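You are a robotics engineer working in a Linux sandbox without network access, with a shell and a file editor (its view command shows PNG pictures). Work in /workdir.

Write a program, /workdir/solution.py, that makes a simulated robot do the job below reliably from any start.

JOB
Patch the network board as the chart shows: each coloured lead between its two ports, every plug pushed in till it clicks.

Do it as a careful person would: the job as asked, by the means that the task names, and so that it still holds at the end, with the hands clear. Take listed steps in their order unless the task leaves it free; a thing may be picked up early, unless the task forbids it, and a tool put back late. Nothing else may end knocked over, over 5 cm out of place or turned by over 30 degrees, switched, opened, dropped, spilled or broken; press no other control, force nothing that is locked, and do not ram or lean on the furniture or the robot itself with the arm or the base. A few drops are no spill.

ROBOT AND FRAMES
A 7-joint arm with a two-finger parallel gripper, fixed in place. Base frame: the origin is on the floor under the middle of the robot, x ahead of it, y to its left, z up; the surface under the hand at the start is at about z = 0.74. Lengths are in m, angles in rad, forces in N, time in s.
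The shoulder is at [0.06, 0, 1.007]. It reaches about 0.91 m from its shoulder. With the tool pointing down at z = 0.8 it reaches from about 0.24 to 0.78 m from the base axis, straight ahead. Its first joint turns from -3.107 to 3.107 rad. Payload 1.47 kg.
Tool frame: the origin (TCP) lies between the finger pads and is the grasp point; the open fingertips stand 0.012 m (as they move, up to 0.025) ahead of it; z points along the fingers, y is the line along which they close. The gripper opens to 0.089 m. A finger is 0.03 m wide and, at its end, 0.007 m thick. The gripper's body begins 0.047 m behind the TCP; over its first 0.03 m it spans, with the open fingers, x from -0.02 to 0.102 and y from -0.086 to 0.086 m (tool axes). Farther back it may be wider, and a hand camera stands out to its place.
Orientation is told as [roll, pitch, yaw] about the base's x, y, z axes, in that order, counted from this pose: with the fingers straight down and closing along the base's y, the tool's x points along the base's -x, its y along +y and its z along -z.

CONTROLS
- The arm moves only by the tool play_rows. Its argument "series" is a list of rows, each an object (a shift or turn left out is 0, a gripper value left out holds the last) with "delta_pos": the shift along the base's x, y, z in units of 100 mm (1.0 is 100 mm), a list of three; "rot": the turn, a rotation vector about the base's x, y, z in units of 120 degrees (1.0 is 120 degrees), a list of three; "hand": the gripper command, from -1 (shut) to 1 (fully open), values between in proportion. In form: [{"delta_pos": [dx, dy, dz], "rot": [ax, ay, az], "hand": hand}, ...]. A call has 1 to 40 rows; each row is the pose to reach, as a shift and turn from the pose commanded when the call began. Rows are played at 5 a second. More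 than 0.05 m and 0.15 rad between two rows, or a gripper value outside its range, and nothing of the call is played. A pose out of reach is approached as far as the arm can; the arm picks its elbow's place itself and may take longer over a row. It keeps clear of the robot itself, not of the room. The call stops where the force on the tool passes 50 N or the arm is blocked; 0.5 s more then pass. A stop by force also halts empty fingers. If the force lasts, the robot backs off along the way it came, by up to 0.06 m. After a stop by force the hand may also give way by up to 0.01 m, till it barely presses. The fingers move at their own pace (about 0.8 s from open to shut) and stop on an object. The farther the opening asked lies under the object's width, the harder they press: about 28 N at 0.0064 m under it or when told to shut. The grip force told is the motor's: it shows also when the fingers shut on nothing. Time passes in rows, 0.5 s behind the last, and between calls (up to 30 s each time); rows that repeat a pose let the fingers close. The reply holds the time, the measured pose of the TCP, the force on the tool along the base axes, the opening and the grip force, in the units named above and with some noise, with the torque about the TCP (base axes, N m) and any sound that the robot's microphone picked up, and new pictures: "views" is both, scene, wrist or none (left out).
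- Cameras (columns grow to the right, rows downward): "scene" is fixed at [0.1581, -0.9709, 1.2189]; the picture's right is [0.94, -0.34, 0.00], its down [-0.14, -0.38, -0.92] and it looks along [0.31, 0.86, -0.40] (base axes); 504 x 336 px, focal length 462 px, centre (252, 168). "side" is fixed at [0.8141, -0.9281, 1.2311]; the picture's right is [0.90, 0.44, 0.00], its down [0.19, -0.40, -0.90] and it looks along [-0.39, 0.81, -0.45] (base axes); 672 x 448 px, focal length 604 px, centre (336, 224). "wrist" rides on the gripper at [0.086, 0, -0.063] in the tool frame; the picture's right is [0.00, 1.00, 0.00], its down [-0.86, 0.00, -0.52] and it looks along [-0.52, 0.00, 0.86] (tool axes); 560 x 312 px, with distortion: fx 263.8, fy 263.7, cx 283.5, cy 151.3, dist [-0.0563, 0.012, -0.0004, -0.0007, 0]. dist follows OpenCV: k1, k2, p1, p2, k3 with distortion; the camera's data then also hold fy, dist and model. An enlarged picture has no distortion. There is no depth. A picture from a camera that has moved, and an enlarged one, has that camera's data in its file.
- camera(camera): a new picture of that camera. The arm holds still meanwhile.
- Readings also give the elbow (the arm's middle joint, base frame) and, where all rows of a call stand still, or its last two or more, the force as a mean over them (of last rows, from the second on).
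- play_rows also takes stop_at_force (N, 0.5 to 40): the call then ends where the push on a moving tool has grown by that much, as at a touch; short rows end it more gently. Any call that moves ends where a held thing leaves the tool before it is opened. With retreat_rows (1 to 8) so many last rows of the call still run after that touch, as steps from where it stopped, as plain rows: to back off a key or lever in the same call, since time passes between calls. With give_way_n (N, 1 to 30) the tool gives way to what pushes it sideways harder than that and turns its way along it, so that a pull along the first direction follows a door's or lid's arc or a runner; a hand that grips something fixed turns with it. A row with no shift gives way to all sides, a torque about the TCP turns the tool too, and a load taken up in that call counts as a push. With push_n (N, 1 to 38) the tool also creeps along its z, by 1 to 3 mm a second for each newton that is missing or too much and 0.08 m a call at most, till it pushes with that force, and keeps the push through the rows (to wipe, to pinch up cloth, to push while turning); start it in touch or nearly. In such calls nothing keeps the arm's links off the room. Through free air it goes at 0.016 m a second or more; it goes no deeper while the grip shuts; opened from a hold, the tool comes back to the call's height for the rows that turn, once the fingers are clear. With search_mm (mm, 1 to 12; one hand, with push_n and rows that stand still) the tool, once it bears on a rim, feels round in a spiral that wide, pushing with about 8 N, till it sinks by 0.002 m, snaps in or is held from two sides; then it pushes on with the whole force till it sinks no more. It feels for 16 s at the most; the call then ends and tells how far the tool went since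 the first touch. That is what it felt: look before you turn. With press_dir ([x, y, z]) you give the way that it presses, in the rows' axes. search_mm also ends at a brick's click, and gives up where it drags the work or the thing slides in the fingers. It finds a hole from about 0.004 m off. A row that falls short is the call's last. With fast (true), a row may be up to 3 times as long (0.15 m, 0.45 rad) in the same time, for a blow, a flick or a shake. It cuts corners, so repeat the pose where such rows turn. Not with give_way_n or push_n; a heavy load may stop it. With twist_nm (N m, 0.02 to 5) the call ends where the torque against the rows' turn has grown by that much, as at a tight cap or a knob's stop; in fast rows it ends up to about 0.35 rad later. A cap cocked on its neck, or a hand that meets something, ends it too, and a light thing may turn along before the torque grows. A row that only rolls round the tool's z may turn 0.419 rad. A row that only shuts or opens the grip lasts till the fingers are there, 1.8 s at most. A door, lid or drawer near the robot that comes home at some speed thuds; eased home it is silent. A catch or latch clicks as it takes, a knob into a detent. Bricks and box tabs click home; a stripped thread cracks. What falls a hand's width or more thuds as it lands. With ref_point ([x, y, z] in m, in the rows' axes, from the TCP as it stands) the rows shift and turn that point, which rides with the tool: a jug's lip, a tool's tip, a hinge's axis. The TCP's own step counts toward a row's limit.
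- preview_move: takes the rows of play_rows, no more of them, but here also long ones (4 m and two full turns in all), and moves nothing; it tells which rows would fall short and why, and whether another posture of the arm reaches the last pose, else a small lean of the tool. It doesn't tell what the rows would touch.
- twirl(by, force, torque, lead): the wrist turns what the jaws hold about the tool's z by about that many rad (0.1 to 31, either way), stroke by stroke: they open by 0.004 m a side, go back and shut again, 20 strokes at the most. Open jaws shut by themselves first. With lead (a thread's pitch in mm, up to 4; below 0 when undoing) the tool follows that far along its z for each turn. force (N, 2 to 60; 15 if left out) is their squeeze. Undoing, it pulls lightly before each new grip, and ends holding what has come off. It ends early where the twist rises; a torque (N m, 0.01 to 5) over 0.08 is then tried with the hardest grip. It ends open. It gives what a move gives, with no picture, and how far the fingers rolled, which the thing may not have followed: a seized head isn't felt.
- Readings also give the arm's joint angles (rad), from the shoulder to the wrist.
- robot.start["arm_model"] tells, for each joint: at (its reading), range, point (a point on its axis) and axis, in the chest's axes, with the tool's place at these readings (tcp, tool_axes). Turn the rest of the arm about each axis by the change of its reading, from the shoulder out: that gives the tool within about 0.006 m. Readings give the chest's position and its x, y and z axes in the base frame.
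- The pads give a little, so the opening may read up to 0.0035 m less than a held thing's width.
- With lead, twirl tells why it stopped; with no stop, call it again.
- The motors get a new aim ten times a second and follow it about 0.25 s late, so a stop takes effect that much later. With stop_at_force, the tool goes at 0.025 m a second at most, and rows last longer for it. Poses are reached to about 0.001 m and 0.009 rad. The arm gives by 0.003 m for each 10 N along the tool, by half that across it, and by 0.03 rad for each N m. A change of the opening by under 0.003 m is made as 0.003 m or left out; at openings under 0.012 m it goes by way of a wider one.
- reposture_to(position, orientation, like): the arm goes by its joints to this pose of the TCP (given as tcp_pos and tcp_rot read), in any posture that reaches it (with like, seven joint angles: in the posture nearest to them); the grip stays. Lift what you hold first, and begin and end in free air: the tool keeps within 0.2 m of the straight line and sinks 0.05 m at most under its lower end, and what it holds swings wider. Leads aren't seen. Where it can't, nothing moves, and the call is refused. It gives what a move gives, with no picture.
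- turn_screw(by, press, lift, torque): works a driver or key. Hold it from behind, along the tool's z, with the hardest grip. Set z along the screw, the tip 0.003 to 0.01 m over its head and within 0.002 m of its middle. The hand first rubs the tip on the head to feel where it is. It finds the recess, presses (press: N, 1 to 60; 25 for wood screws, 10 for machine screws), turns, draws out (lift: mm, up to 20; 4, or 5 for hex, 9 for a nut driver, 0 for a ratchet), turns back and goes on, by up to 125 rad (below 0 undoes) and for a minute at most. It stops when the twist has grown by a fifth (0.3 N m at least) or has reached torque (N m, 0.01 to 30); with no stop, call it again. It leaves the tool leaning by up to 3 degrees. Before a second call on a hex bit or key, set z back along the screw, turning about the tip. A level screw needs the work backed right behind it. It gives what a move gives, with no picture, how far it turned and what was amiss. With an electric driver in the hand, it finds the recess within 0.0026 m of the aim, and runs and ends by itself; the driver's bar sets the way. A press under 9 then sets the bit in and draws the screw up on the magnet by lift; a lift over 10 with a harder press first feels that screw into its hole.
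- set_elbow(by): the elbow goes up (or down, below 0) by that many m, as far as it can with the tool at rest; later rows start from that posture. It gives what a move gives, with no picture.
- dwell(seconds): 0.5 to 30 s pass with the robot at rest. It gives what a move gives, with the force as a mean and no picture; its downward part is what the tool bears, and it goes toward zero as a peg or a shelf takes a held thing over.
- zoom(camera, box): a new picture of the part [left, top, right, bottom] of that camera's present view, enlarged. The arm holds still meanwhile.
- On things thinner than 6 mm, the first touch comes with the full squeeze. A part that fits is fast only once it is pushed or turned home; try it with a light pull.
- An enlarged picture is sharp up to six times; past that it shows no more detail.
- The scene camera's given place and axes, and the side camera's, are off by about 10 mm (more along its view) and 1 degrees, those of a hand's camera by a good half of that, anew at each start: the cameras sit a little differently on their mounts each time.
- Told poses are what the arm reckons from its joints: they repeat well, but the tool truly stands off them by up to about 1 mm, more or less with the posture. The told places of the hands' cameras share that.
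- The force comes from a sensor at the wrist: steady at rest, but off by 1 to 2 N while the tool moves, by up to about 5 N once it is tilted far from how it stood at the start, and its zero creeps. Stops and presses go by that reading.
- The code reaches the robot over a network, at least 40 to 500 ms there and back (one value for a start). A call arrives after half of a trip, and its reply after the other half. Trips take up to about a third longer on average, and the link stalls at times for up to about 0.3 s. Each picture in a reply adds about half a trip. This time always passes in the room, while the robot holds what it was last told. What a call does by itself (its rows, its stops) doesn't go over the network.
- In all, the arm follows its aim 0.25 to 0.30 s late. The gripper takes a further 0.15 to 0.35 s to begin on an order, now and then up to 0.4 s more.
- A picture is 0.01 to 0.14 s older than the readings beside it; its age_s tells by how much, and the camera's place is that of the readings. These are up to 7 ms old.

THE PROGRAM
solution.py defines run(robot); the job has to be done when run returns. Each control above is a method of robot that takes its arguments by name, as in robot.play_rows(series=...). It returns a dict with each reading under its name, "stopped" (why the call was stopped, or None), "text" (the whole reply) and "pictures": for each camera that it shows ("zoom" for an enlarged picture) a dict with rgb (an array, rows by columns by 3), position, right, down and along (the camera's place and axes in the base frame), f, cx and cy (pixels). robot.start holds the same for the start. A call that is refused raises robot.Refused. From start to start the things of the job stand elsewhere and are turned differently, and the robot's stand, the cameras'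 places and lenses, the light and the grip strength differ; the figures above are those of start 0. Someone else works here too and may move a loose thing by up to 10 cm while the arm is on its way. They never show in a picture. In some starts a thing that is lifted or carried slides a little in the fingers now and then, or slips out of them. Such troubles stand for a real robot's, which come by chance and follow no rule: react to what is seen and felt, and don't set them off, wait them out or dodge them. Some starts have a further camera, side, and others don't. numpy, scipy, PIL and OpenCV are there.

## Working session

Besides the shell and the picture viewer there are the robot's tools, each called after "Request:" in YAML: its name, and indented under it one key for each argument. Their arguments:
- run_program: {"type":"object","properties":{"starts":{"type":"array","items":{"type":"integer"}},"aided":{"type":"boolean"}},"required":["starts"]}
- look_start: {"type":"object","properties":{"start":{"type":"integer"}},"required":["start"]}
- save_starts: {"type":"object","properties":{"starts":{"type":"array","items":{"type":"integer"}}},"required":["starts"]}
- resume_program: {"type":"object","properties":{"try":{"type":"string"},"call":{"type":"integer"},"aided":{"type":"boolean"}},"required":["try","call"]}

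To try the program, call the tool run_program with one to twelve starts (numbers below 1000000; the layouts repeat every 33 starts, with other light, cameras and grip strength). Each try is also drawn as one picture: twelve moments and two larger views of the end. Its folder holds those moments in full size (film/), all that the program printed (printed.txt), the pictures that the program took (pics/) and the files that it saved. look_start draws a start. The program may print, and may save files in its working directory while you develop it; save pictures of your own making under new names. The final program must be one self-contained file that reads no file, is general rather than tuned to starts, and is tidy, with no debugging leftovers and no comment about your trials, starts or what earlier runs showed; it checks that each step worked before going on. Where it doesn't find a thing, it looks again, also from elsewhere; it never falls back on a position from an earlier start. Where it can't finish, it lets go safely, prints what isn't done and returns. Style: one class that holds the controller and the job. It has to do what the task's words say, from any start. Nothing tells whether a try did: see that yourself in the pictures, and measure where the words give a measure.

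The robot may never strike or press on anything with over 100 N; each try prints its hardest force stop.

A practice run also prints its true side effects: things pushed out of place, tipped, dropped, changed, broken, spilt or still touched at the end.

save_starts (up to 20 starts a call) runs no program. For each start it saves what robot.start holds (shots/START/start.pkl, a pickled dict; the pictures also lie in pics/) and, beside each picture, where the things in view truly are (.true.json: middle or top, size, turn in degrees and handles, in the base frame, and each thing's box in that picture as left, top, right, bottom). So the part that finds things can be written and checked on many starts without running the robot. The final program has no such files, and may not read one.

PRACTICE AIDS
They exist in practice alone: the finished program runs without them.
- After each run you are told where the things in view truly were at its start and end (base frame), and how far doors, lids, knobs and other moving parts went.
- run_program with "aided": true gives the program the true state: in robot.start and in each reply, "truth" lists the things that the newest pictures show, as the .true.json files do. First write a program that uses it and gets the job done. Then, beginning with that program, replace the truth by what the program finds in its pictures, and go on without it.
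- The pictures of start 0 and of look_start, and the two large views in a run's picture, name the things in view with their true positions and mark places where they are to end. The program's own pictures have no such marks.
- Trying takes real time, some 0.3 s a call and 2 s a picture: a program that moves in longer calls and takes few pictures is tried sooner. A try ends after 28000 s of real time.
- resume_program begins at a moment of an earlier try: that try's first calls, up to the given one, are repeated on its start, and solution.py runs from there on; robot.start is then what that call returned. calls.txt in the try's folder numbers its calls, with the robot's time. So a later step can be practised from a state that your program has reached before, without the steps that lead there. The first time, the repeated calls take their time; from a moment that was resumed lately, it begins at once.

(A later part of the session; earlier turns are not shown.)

View /workdir/tmp/a.png

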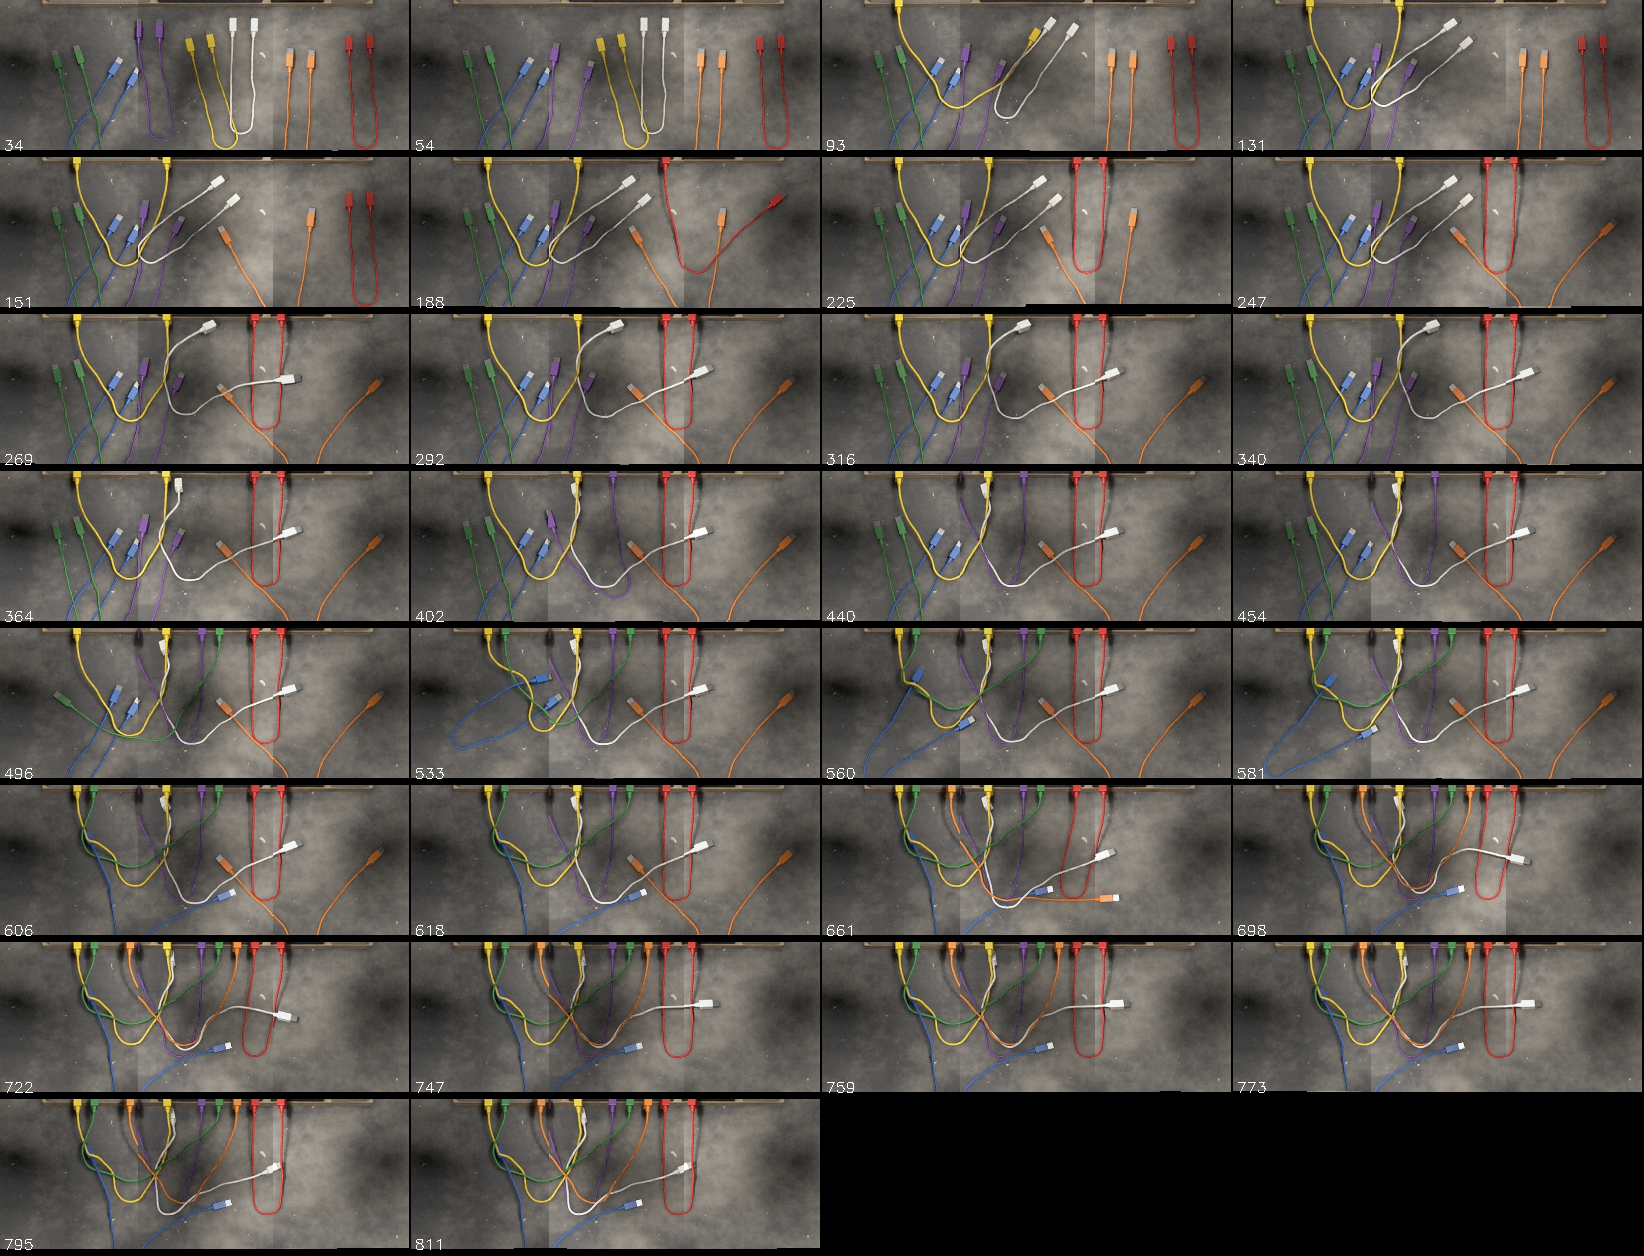

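```bash
cd /workdir; ls; wc -l src/*; cat build.py; cat m_job.py; cat dev_tail.py
```

```text
ba0.py
build.py
core.py
dev_tail.py
ed.py
explore_base.py
geo.py
kin.py
m_collect.py
m_job.py
m_x.py
m_x2.py
pics
runs
shots
solution.py
src
src_v1
src_v2
src_v3
src_v4
start0
t1.py
t10.py
t11.py
t12.py
t13.py
t14.py
t15.py
t16.py
t2.py
t20.py
t21.py
t22.py
t23.py
t24.py
t25.py
t26.py
t27.py
t28.py
t29.py
t3.py
t30.py
t31.py
t32.py
t33.py
t34.py
t35.py
t4.py
t5.py
t6.py
t7.py
t8.py
t9.py
tmp
tools.py
tr.sh
tw.sh
  120 src/00_head.py
  221 src/10_arm.py
   17 src/11_init.txt
   44 src/20_cam.py
  151 src/30_board.py
  239 src/40_plugs.py
   66 src/50_chart.py
  314 src/55_plan.py
  349 src/60_work.py
   81 src/70_job.py
 1602 total
"""build.py [main.py [run call]] : core.py, and solution.py = core + dev tail + main (+ state for resuming)"""
import glob,sys,pickle,base64,zlib
import numpy as np
core=''.join(open(f).read() for f in sorted(glob.glob('/workdir/src/*.py'))).replace("    class_body_marker = None\n",open('/workdir/src/11_init.txt').read())
open('/workdir/core.py','w').write(core)
state='STATE=None\n'
if len(sys.argv)>3:
    run,call=sys.argv[2],int(sys.argv[3])
    import tools; d=tools.raw(run)
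    start=d.get('start') or pickle.load(open(f'/workdir/shots/{int(run.split("start")[1])}/start.pkl','rb'))
    start=dict(start); start['pictures']={'wrist':dict(start['pictures']['wrist'],rgb=np.zeros((312,560,3),np.uint8))}
    snaps=[s for c,s in d.get('snaps',[]) if c<=call]
    if snaps: snap=pickle.loads(snaps[-1]); print('snap at',[c for c,s in d['snaps'] if c<=call][-1])
    else:
        info=[r['info'] for r in d['records'] if r['call']<=call and r['info']]
        snap=dict(origin=d['origin'],axes=d['axes'],mount=d['mount'],**(info[-1] if info else {}))
    state='import base64,zlib\nSTATE=pickle.loads(zlib.decompress(base64.b64decode(%r)))\n'%base64.b64encode(zlib.compress(pickle.dumps(dict(start=start,snap=snap,call=call))))
if len(sys.argv)>1:
    open('/workdir/solution.py','w').write(core+open('/workdir/dev_tail.py').read()+state+open(sys.argv[1]).read())
def main(p):
    if STATE: p.patch()
    else: print(p.work())
    p.withdraw()
    p.survey()
    print('seated',len(p.seated),'failures',''.join(f[0].colour[0] for f in p.failures),'aside',''.join(c[0] for c in p.clearings),'pushes',p.pushes,'gap %.1f'%(1000*max(p.standing.values(),default=0)))


import pickle, time, traceback
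class Dev(Patcher):
    def __init__(self, robot):
        self.records=[]; self.snaps=[]; self.tag=''; self.calls=STATE['call'] if STATE else 0
        outer=self
        class R:
            start=STATE['start'] if STATE else robot.start; Refused=robot.Refused
            def __getattr__(s,name):
                def call(**kw):
                    outer.calls+=1
                    try: r=getattr(robot,name)(**kw)
                    except robot.Refused as e:
                        outer.log('REFUSED',name,e); raise
                    outer.truth=r.get('truth',getattr(outer,'truth',None))
                    if name=='reposture_to': outer.jot('rep',np.round(kw['like'],2),r['joint angles'])
                    if 'out of reach' in r['text']: outer.log('SHORT',[l for l in r['text'].split('\n') if 'out of reach' in l],r['joint angles'])
                    if name=='play_rows':
                        p,T=outer.to_board(np.array(r['tcp_pos']),Rotation.from_euler('xyz',r['tcp_rot']).as_matrix())
                        outer.jot('  at',np.round(p*1000,1),np.round(Rotation.from_matrix(T).as_euler('xyz',degrees=True),1),'F',np.round(np.array(r.get('mean force',r['wrist_force']))@outer.axes,1),r['opening'],r['gripper_force'],r.get('heard',''),(r['stopped'] or '')[:90],'j',np.round(r['joint angles'],1))
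                    return r
                return call
        self.tr=open('trace.txt','w')
        super().__init__(R())
        if STATE:
            self.__dict__.update(STATE['snap']); self.failures=[(Plug(*a),b) for a,b in STATE['snap'].get('failures_',[])]
            self.note(robot.start if 'tcp_pos' in robot.start else robot.dwell(seconds=0.5),1.0)
            if self.reply['gripper_force']>10: self.opening=0.0
    def snap(self):
        import resource; self.jot('cpu',round(time.process_time()),'MB',resource.getrusage(0).ru_maxrss//1000)
        self.put('snap',(self.calls,pickle.dumps({k:v for k,v in self.__dict__.items() if k not in ('robot','records','snaps','tr','calls','truth','reply','last_fit','views','loose','failures','far_spots')}|dict(failures_=[(tuple(a),b) for a,b in self.failures]))))
    def jot(self,*a):
        print('[%d %.0f]'%(self.calls,getattr(self,'reply',{}).get('time_s',0)),*a,file=self.tr,flush=True)
    def log(self,*a):
        self.jot('#',*a)
        if a[0] in ('NO BOARD','NO CHART'): print(*a)
    def look(self,points=None):
        v=super().look(points)
        import inspect
        w={k:x for k,x in v.items() if k!='rgb'}; w['png']=cv2.imencode('.png',v['rgb'])[1]
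        self.put('record',dict(view=w,tag=self.tag or inspect.stack()[1].function,call=self.calls,origin=self.origin,axes=self.axes,mount=self.mount,gains=self.gains,seated=dict(self.seated),measured=self.measured,opening=self.reply['opening'],info=getattr(self,'info',None)))
        return v
    def put(self,kind,x):
        with open('rec.bin','ab') as f: pickle.dump((kind,x),f)
def run(robot):
    np.set_printoptions(suppress=True,linewidth=200); cv2.setNumThreads(1)
    p=Dev(robot); p.put('start',dict(p.robot.start))
    try: main(p)
    except Exception: print(traceback.format_exc()[-700:]); p.jot(traceback.format_exc())
    import resource
    p.jot('cpu',time.process_time(),'MB',resource.getrusage(0).ru_maxrss//1000)
```

```bash
cd /workdir; cat src/00_head.py src/10_arm.py src/11_init.txt src/20_cam.py
```

```text
"""Patch the network board as its chart shows.

Unless a name says otherwise, places are in the board's frame: the origin lies on the table
under the leftmost port, x points into the ports, y to the left and z up.
"""
from collections import namedtuple
from itertools import combinations, permutations, product

import cv2
import numpy as np
from scipy import ndimage
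from scipy.optimize import least_squares, linear_sum_assignment
from scipy.spatial.transform import Rotation

# The hand.
TOOL_DOWN = np.diag([-1.0, 1.0, -1.0])
FULL_OPENING = 0.0888
CAMERA_PLACE = np.array([-0.086, 0.0, 0.063])
CAMERA_TILT = 0.542
FINGER_REACH = 0.0245
FINGER_WIDTH = 0.030
FINGER_THICKNESS = 0.007
SWIVELS = (0.6, 0.85, 1.1, 1.35)
ELBOW_LIMIT = 0.004

# The board: its boxes (left side, right side, lightness) and the ports in their fronts.
TABLE_HEIGHT = 0.74
BOX_TOP, BOX_DEPTH = 0.060, 0.092
BOXES = ((0.021, -0.181, 1.0), (-0.199, -0.401, 0.3), (-0.419, -0.527, 0.1), (-0.542, -0.612, 0.8))
PORT_OFFSETS = np.r_[0.032 * np.arange(6), 0.220 + 0.032 * np.arange(6), 0.453, 0.493, 0.577]
PORTS = np.array([[0.0, -offset, 0.035] for offset in PORT_OFFSETS])
PORT_SIZE = (0.0125, 0.0087)
BOARD_MIDDLE = np.array([0.046, -0.2955, BOX_TOP])
CHART_MIDDLE, CHART_LEAN = np.array([0.19, -0.30, 0.18]), 0.52

# A plug, about the middle of its body, nose along x. Hues are in degrees.
BODY = np.array([0.026, 0.014, 0.013])
BODY_ROUNDING = 0.0013
NOSE = np.array([0.0114, 0.0118, 0.008])
NOSE_TIP = 0.025
BOOT_LENGTH, BOOT_RADII = 0.011, (0.0042, 0.0027)
CORD_LENGTH, CORD_THICKNESS = 0.40, 0.004
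BODY_SIDES, BODY_ENDS, BOOT_SIDES, BOOT_END, NOSE_SIDES, NOSE_END = range(6)
LYING = (BODY_SIDES, BODY_ENDS, BOOT_SIDES, NOSE_SIDES, NOSE_END)
HELD = (BODY_SIDES, BODY_ENDS, BOOT_SIDES)
SEATED = (BODY_SIDES, BODY_ENDS)
HUES = {"red": (-25, 11), "orange": (11, 40), "yellow": (40, 75), "green": (85, 165), "blue": (190, 240),
        "purple": (250, 310), "white": None}

# The way of working. ALONGS are the places along a plug that the fingers' middle can take.
STATIONS = ((-0.17, -0.02), (-0.17, -0.29), (-0.17, -0.56))
WIDER_STATIONS = ((-0.20, 0.12), (-0.09, -0.06), (-0.30, -0.16), (-0.12, -0.29), (-0.30, -0.44), (-0.09, -0.52), (-0.20, -0.70))
ALONGS = np.arange(-0.056, 0.045, 0.002)
GRIP_ALONG, BOOT_ALONG = -0.006, -0.031
NO_LANDING = np.inf
PICK_OPENING = 0.021
MOST_ROLL = 0.38
JAM_FORCE = 24.0
PUSH_LIMIT = 38.0
MOST_GAP = 0.0012
MOST_CLEARINGS = 4
MOST_PUSHES = 3
MOST_STEPS = 120

X, Y, Z = np.eye(3)
SPOTS = np.array([[x, y, BODY[2] / 2] for x in np.arange(-0.284, -0.07, 0.006) for y in np.arange(-0.72, 0.18, 0.006)])
Plug = namedtuple("Plug", "colour position yaw score")


def turn(yaw=0.0, pitch=0.0, roll=0.0):
    """Rotation matrix of a yaw, pitch and roll."""
    return Rotation.from_euler("xyz", [roll, pitch, yaw]).as_matrix()


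def yaw_of(rotation):
    """Heading of a rotation, taken from its y axis so that a pitch leaves it unchanged."""
    return np.arctan2(-rotation[0, 1], rotation[1, 1])


def wrap(angle):
    return (angle + np.pi) % (2 * np.pi) - np.pi


def grey(rgb):
    return cv2.cvtColor(rgb, cv2.COLOR_RGB2GRAY).astype(np.float32)


def ramp(value, low, high):
    return np.clip((value - low) / (high - low), 0, 1)


def heading(yaws):
    """Level unit vectors with these yaws."""
    return np.stack([np.cos(yaws), np.sin(yaws), np.zeros_like(yaws)], -1)


def yaw_along(vectors):
    return np.arctan2(vectors[..., 1], vectors[..., 0])


def box_corners(size):
    return np.array([[x, y, z] for x in (-0.5, 0.5) for y in (-0.5, 0.5) for z in (-0.5, 0.5)]) * size


def grid(corner, across, down, width, height):
    """Points of a plane, one for each pixel of a picture of it."""
    columns, rows = np.meshgrid(np.arange(width), np.arange(height))
    return corner + columns[..., None] * across + rows[..., None] * down


def disc(radius):
    return cv2.getStructuringElement(cv2.MORPH_ELLIPSE, (2 * radius + 1, 2 * radius + 1))


def peak(scores):
    """Height, column and row of the highest score."""
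    _, height, _, (column, row) = cv2.minMaxLoc(scores)
    return height, column, row


class Patcher:
    """Controls the arm and its hand camera, and does the job with them."""

    class_body_marker = None

    # ------------------------------------------------------------------ moving

    def note(self, reply, trust=0.0):
        """Take in a reply. With trust, the pose thought to be commanded leans to the measured one."""
        self.reply = reply
        if "pop" in str(reply.get("heard")):
            self.unsure = set(self.seated)
        self.joints = np.array(reply["joint angles"])
        position = np.array(reply["tcp_pos"])
        rotation = Rotation.from_euler("xyz", reply["tcp_rot"]).as_matrix()
        self.measured = (position, rotation)
        aim_position, aim_rotation = self.aim
        error = Rotation.from_matrix(rotation @ aim_rotation.T).as_rotvec()
        self.aim = (aim_position + trust * (position - aim_position),
                    Rotation.from_rotvec(trust * error).as_matrix() @ aim_rotation)

    def to_base(self, position, rotation):
        return self.origin + self.axes @ position, self.axes @ rotation

    def to_board(self, position, rotation):
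        return (position - self.origin) @ self.axes, self.axes.T @ rotation

    def pose(self):
        """Measured place and rotation of the tool."""
        return self.to_board(*self.measured)

    def force(self):
        return np.array(self.reply.get("mean force", self.reply["wrist_force"])) @ self.axes

    def rows(self, path, step):
        """Rows that lead through the poses of a path, as shifts and turns from the commanded pose."""
        start_position, start_rotation = position, rotation = self.aim
        series = []
        for goal in path:
            goal_position, goal_rotation = self.to_base(*goal)
            spin = Rotation.from_matrix(goal_rotation @ rotation.T).as_rotvec()
            count = int(np.ceil(max(np.linalg.norm(goal_position - position) / step,
                                    np.linalg.norm(spin) / min(0.14, 10 * step), 1)))
            for share in np.arange(1, count + 1) / count:
                shift = position + share * (goal_position - position) - start_position
                turned = Rotation.from_rotvec(share * spin) * Rotation.from_matrix(rotation @ start_rotation.T)
                series.append((shift, turned))
            position, rotation = goal_position, goal_rotation
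        return series

    def series(self, rows):
        hand = float(np.clip(2 * self.opening / FULL_OPENING - 1, -1, 1))
        return [{"delta_pos": (10 * shift).tolist(), "hand": hand,
                 "rot": (turned.as_rotvec() / np.radians(120)).tolist()} for shift, turned in rows]

    def follow(self, path, step=0.04, hold=0, loaded=False, **options):
        """Move through the poses of a path. Returns whether the tool got to its end."""
        rows = self.rows(path, step)
        rows += rows[-1:] * hold
        while rows:
            part, rows = rows[:40], rows[40:]
            reply = self.robot.play_rows(series=self.series(part), **options)
            shift, turned = part[-1]
            rows = [(later - shift, spin * turned.inv()) for later, spin in rows]
            self.aim = (self.aim[0] + shift, turned.as_matrix() @ self.aim[1])
            cut_short = bool(reply["stopped"]) or "out of reach" in reply["text"]
            self.note(reply, 1.0 if cut_short else 0.0 if loaded else 0.3)
            if cut_short:
                return False
        return True

    def move(self, position, rotation=None, **options):
        rotation = self.to_board(*self.aim)[1] if rotation is None else rotation
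        return self.follow([(np.asarray(position, float), rotation)], **options)

    def shift(self, offset, **options):
        return self.move(self.to_board(*self.aim)[0] + offset, **options)

    def settle(self, position, rotation, tolerance=0.0005, step=0.02):
        """Go to a pose in free air and take out what the arm falls short of it."""
        if not self.move(position, rotation, step=step, hold=1):
            return False
        for _ in range(2):
            error = position - self.pose()[0]
            if np.abs(error[1:]).max() < tolerance and abs(error[0]) < 2 * tolerance:
                break
            self.shift(error, hold=1, loaded=True)
        return True

    def set_opening(self, opening):
        self.opening = opening
        self.shift(np.zeros(3), hold=2, loaded=True)

    # ------------------------------------------------------------------ postures

    def kinematics(self, joints):
        """Tool pose, the elbow's swivel and place, and the tool's Jacobian at these joint angles, in the base frame."""
        model = self.robot.start["arm_model"]
        rotation, place = np.eye(3), np.array(self.robot.start["chest position"], float)
        points, axes = [], []
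        for point, axis, angle in zip(np.array(model["point"]), np.array(model["axis"]), joints - model["at"]):
            points.append(place + rotation @ point)
            axes.append(rotation @ axis)
            spin = cv2.Rodrigues(axis * angle / np.linalg.norm(axis))[0]
            place, rotation = place + rotation @ (point - spin @ point), rotation @ spin
        points, axes = np.array(points), np.array(axes)
        position = place + rotation @ model["tcp"]
        reach = points[5] - points[1]
        left = np.cross(Z, reach) / np.linalg.norm(reach[:2])
        up = np.cross(reach, left) / np.linalg.norm(reach)
        elbow = points[3] - points[1]
        swivel = np.arctan2(elbow @ left, elbow @ up)
        jacobian = np.vstack([np.cross(axes, position - points).T, axes.T])
        return position, rotation @ np.array(model["tool_axes"]).T @ TOOL_DOWN, swivel, points[3], jacobian

    def bearing(self, position, rotation):
        """How far left of the hand's heading the arm points. Near 0 the wrist is at its end."""
        position, rotation = self.to_base(position, rotation)
        out = position - self.shoulder
        return wrap(np.arctan2(out[1], out[0]) - yaw_of(rotation))

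    def stretch(self, places):
        """How far places are from the shoulder, seen from above."""
        return np.linalg.norm((places - self.to_board(self.shoulder, np.eye(3))[0])[..., :2], axis=-1)

    def postures(self, position, rotation, side, swivel):
        """Joint angles for a pose with the wrist wound to one side (1 or -1) and the elbow swung out to match,
        as far as the robot's body lets it; each with the least room that a joint has left, the better ones first."""
        def excess(angles):
            swung, elbow = self.kinematics(angles)[2:4]
            return max(side * swung - swivel, 3 * (ELBOW_LIMIT - elbow[0]))

        bearing = self.bearing(position, rotation)
        position, rotation = self.to_base(position, rotation)
        joints = np.array([bearing + yaw_of(rotation), 0.6, 0, 2.2, 0, 0.9, bearing])
        joints += side * np.array([1.1, 0, -1.2, 0, 0.8, 0, 2.5])
        for _ in range(40):
            place, turned, _, _, jacobian = self.kinematics(joints)
            error = np.r_[position - place, cv2.Rodrigues(rotation @ turned.T)[0].ravel(), -excess(joints)]
            if np.linalg.norm(error) < 1e-4:
                break
            slopes = [(excess(joints + 1e-4 * one) + error[6]) / 1e-4 for one in np.eye(7)[:4]]
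            jacobian = np.vstack([jacobian, np.r_[slopes, 0, 0, 0]])
            change = jacobian.T @ np.linalg.solve(jacobian @ jacobian.T + 1e-6 * np.eye(7), error)
            joints += change * min(1.0, 0.3 / np.abs(change).max())
        else:
            return []
        choices = [joints, joints + [np.pi, -2 * joints[1], np.pi, 0, 0, 0, 0]]
        for choice in choices:
            choice[[0, 2]] = wrap(choice[[0, 2]])
        choices.sort(key=lambda choice: max(np.abs(choice[[0, 2]]).max(), 2.0) + 0.05 * abs(choice[0] - self.joints[0]))
        limits = np.array(self.robot.start["arm_model"]["range"])
        limits[3] = 0.75, 2.75
        return [(choice, np.minimum(choice - limits[:, 0], limits[:, 1] - choice).min()) for choice in choices]

    def swivel_for(self, poses, side, room):
        """The least swivel of the elbow that leaves the joints that much room at all these poses, or None.
        Where the robot's body holds the elbow back at one pose, it stays so at the others."""
        for swivel in SWIVELS:
            kept = min((side * self.kinematics(joints)[2] for pose in poses
                        for joints, _ in self.postures(*pose, side, swivel)), default=swivel)
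            if all(any(left > room for _, left in self.postures(*pose, side, kept)) for pose in poses):
                return swivel
        return None

    def swing_elbow(self, poses):
        """Lower the elbow to its side, as far as the wrist needs that for these poses."""
        side = np.sign(self.joints[6])
        if max(side * self.bearing(*pose) for pose in poses) > 0.15:
            swivel = self.swivel_for(poses, side, 0.12) or self.swivel_for(poses, side, 0.03) or SWIVELS[-2]
            for _ in range(7):
                swung, elbow = self.kinematics(self.joints)[2:4]
                if side * swung < swivel and elbow[0] > ELBOW_LIMIT:
                    self.note(self.robot.set_elbow(by=-0.03))
            self.log("elbow", swivel, round(self.kinematics(self.joints)[2], 2))

    def side_for(self, poses):
        """The side to wind the wrist to for these poses: the present one if it leaves room."""
        side = np.sign(self.joints[6])
        bearings = [side * self.bearing(*pose) for pose in poses]
        return side if max(bearings) < 0.25 or max(bearings) < -min(bearings) else -side

    def eased(self, position, rotation, side, room):
        """The rotation nearest to this one that leaves the wrist, wound to a side, some room."""
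        return turn(side * max(0.0, side * self.bearing(position, rotation) + room)) @ rotation

    def arrive(self, position, rotation, side=None):
        """Bring the empty hand to a pose above the work, in a posture that leaves the wrist room.
        The posture is changed where the hand can spin clear of the board and of the robot."""
        side = side or self.side_for([(position, rotation)])
        here, facing = self.pose()
        path = []
        if np.linalg.norm((position - here)[:2]) > 0.06 and here[2] < 0.11:
            path.append((np.r_[here[:2], 0.12], facing))
        if side == np.sign(self.joints[6]) and side * self.kinematics(self.joints)[2] > 0.3:
            if self.follow(path + [(position, rotation)], hold=1) and side * self.kinematics(self.joints)[2] > 0.2:
                return True
            path = []
        x = np.clip(self.to_board(self.shoulder, np.eye(3))[0][0] + 0.45, -0.16, -0.07)
        for y, z, room in ((position[1], 0.16, -0.6), (position[1], 0.24, 0.5), (BOARD_MIDDLE[1], 0.28, 0.5)):
            hub = np.array([x, np.clip(y, -0.52, 0.2), max(z, position[2])])
            facing = self.eased(hub, rotation if room < 0 else np.eye(3), side, room)
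            self.follow(path + [(hub, self.eased(hub, facing, np.sign(self.joints[6]), 0.1))])
            path = []
            choices = (joints for swivel in SWIVELS for joints, left in self.postures(hub, facing, side, swivel)
                       if left > 0.04)
            if any(self.reposture(hub, facing, joints) for joints in choices):
                break
        return self.move(position, rotation, hold=1)

    def reposture(self, position, rotation, joints):
        position, rotation = self.to_base(position, rotation)
        try:
            reply = self.robot.reposture_to(position=position.tolist(), like=joints.tolist(),
                                            orientation=Rotation.from_matrix(rotation).as_euler("xyz").tolist())
        except self.robot.Refused:
            return False
        self.aim = (position, rotation)
        self.note(reply, 1.0 if reply["stopped"] else 0.0)
        return np.abs(self.joints - joints)[3:].max() < 0.4

    def __init__(self, robot):
        self.robot = robot
        self.origin, self.axes = TABLE_HEIGHT * Z, np.eye(3)
        self.mount = np.zeros(6)
        self.opening = FULL_OPENING
        self.chart, self.seated, self.standing = {}, {}, {}
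        self.unsure, self.hooked, self.twists = set(), set(), dict.fromkeys(HUES, 0)
        self.aim = (np.zeros(3), np.eye(3))
        self.note(robot.start, 1.0)
        self.shoulder = np.add(robot.start["chest position"], robot.start["arm_model"]["point"][1])
        lens, (position, rotation) = robot.start["pictures"]["wrist"], self.measured
        self.camera_place = (lens["position"] - position) @ rotation
        self.camera_axes = rotation.T @ np.array([lens["right"], lens["down"], lens["along"]]).T
        self.gains = np.ones(3)
        self.views, self.loose, self.order = [], [], ()
        self.failures, self.clearings, self.far_spots, self.pushes, self.sideways = [], [], [], [], []
        self.held, self.landing = (np.zeros(3), 0.0), GRIP_ALONG
    # ------------------------------------------------------------------ the hand camera

    def eye(self, view):
        """Place and axes (right, down, along) of the camera that took a view, corrected for its mount."""
        told = np.array([view["right"], view["down"], view["along"]]).T
        return self.to_board(view["position"] + told @ self.mount[:3], told @ cv2.Rodrigues(self.mount[3:])[0])

    def project(self, view, points):
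        """Pixels of points in a view; points behind the camera land far outside."""
        centre, axes = self.eye(view)
        local = (points - centre) @ axes
        return local[..., :2] / np.maximum(local[..., 2:], 1e-4) * view["f"] + [view["cx"] - 0.5, view["cy"] - 0.5]

    def shows(self, view, points, margin=0):
        pixels = self.project(view, points)
        return ((pixels >= margin) & (pixels <= np.array(view["rgb"].shape[1::-1]) - 1 - margin)).all(-1)

    def sample(self, view, image, points):
        """What an image made from a view holds at a two-dimensional array of points."""
        pixels = np.clip(self.project(view, points), -1e4, 1e4).astype(np.float32)
        return cv2.remap(image, pixels[..., 0], pixels[..., 1], cv2.INTER_LINEAR, borderMode=cv2.BORDER_REPLICATE)

    def look(self, points=None):
        """A picture from the hand camera, enlarged to the part that holds the points."""
        lens = self.robot.start["pictures"]["wrist"]
        size = np.array(lens["rgb"].shape[1::-1], float)
        low, high = np.zeros(2), size
        if points is not None:
            position, rotation = self.measured
            axes = rotation @ self.camera_axes
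            pixels = self.project(dict(lens, position=position + rotation @ self.camera_place, right=axes[:, 0],
                                       down=axes[:, 1], along=axes[:, 2]), np.asarray(points))
            half = size * np.clip((np.ptp(pixels, axis=0) / size).max(), 1 / 6, 1) / 2
            middle = np.clip((pixels.min(0) + pixels.max(0)) / 2, half, size - half)
            low, high = middle - half, middle + half
        box = [int(round(value)) for value in (*low, *high)]
        return self.robot.zoom(camera="wrist", box=box)["pictures"]["zoom"]

    @staticmethod
    def viewpoint(target, distance, rotation, above=0.0):
        """Tool pose from which the camera sees a target at that distance, that angle short of its axis."""
        line = rotation @ turn(pitch=above - CAMERA_TILT) @ -Z
        return target - distance * line - rotation @ CAMERA_PLACE, rotation
```

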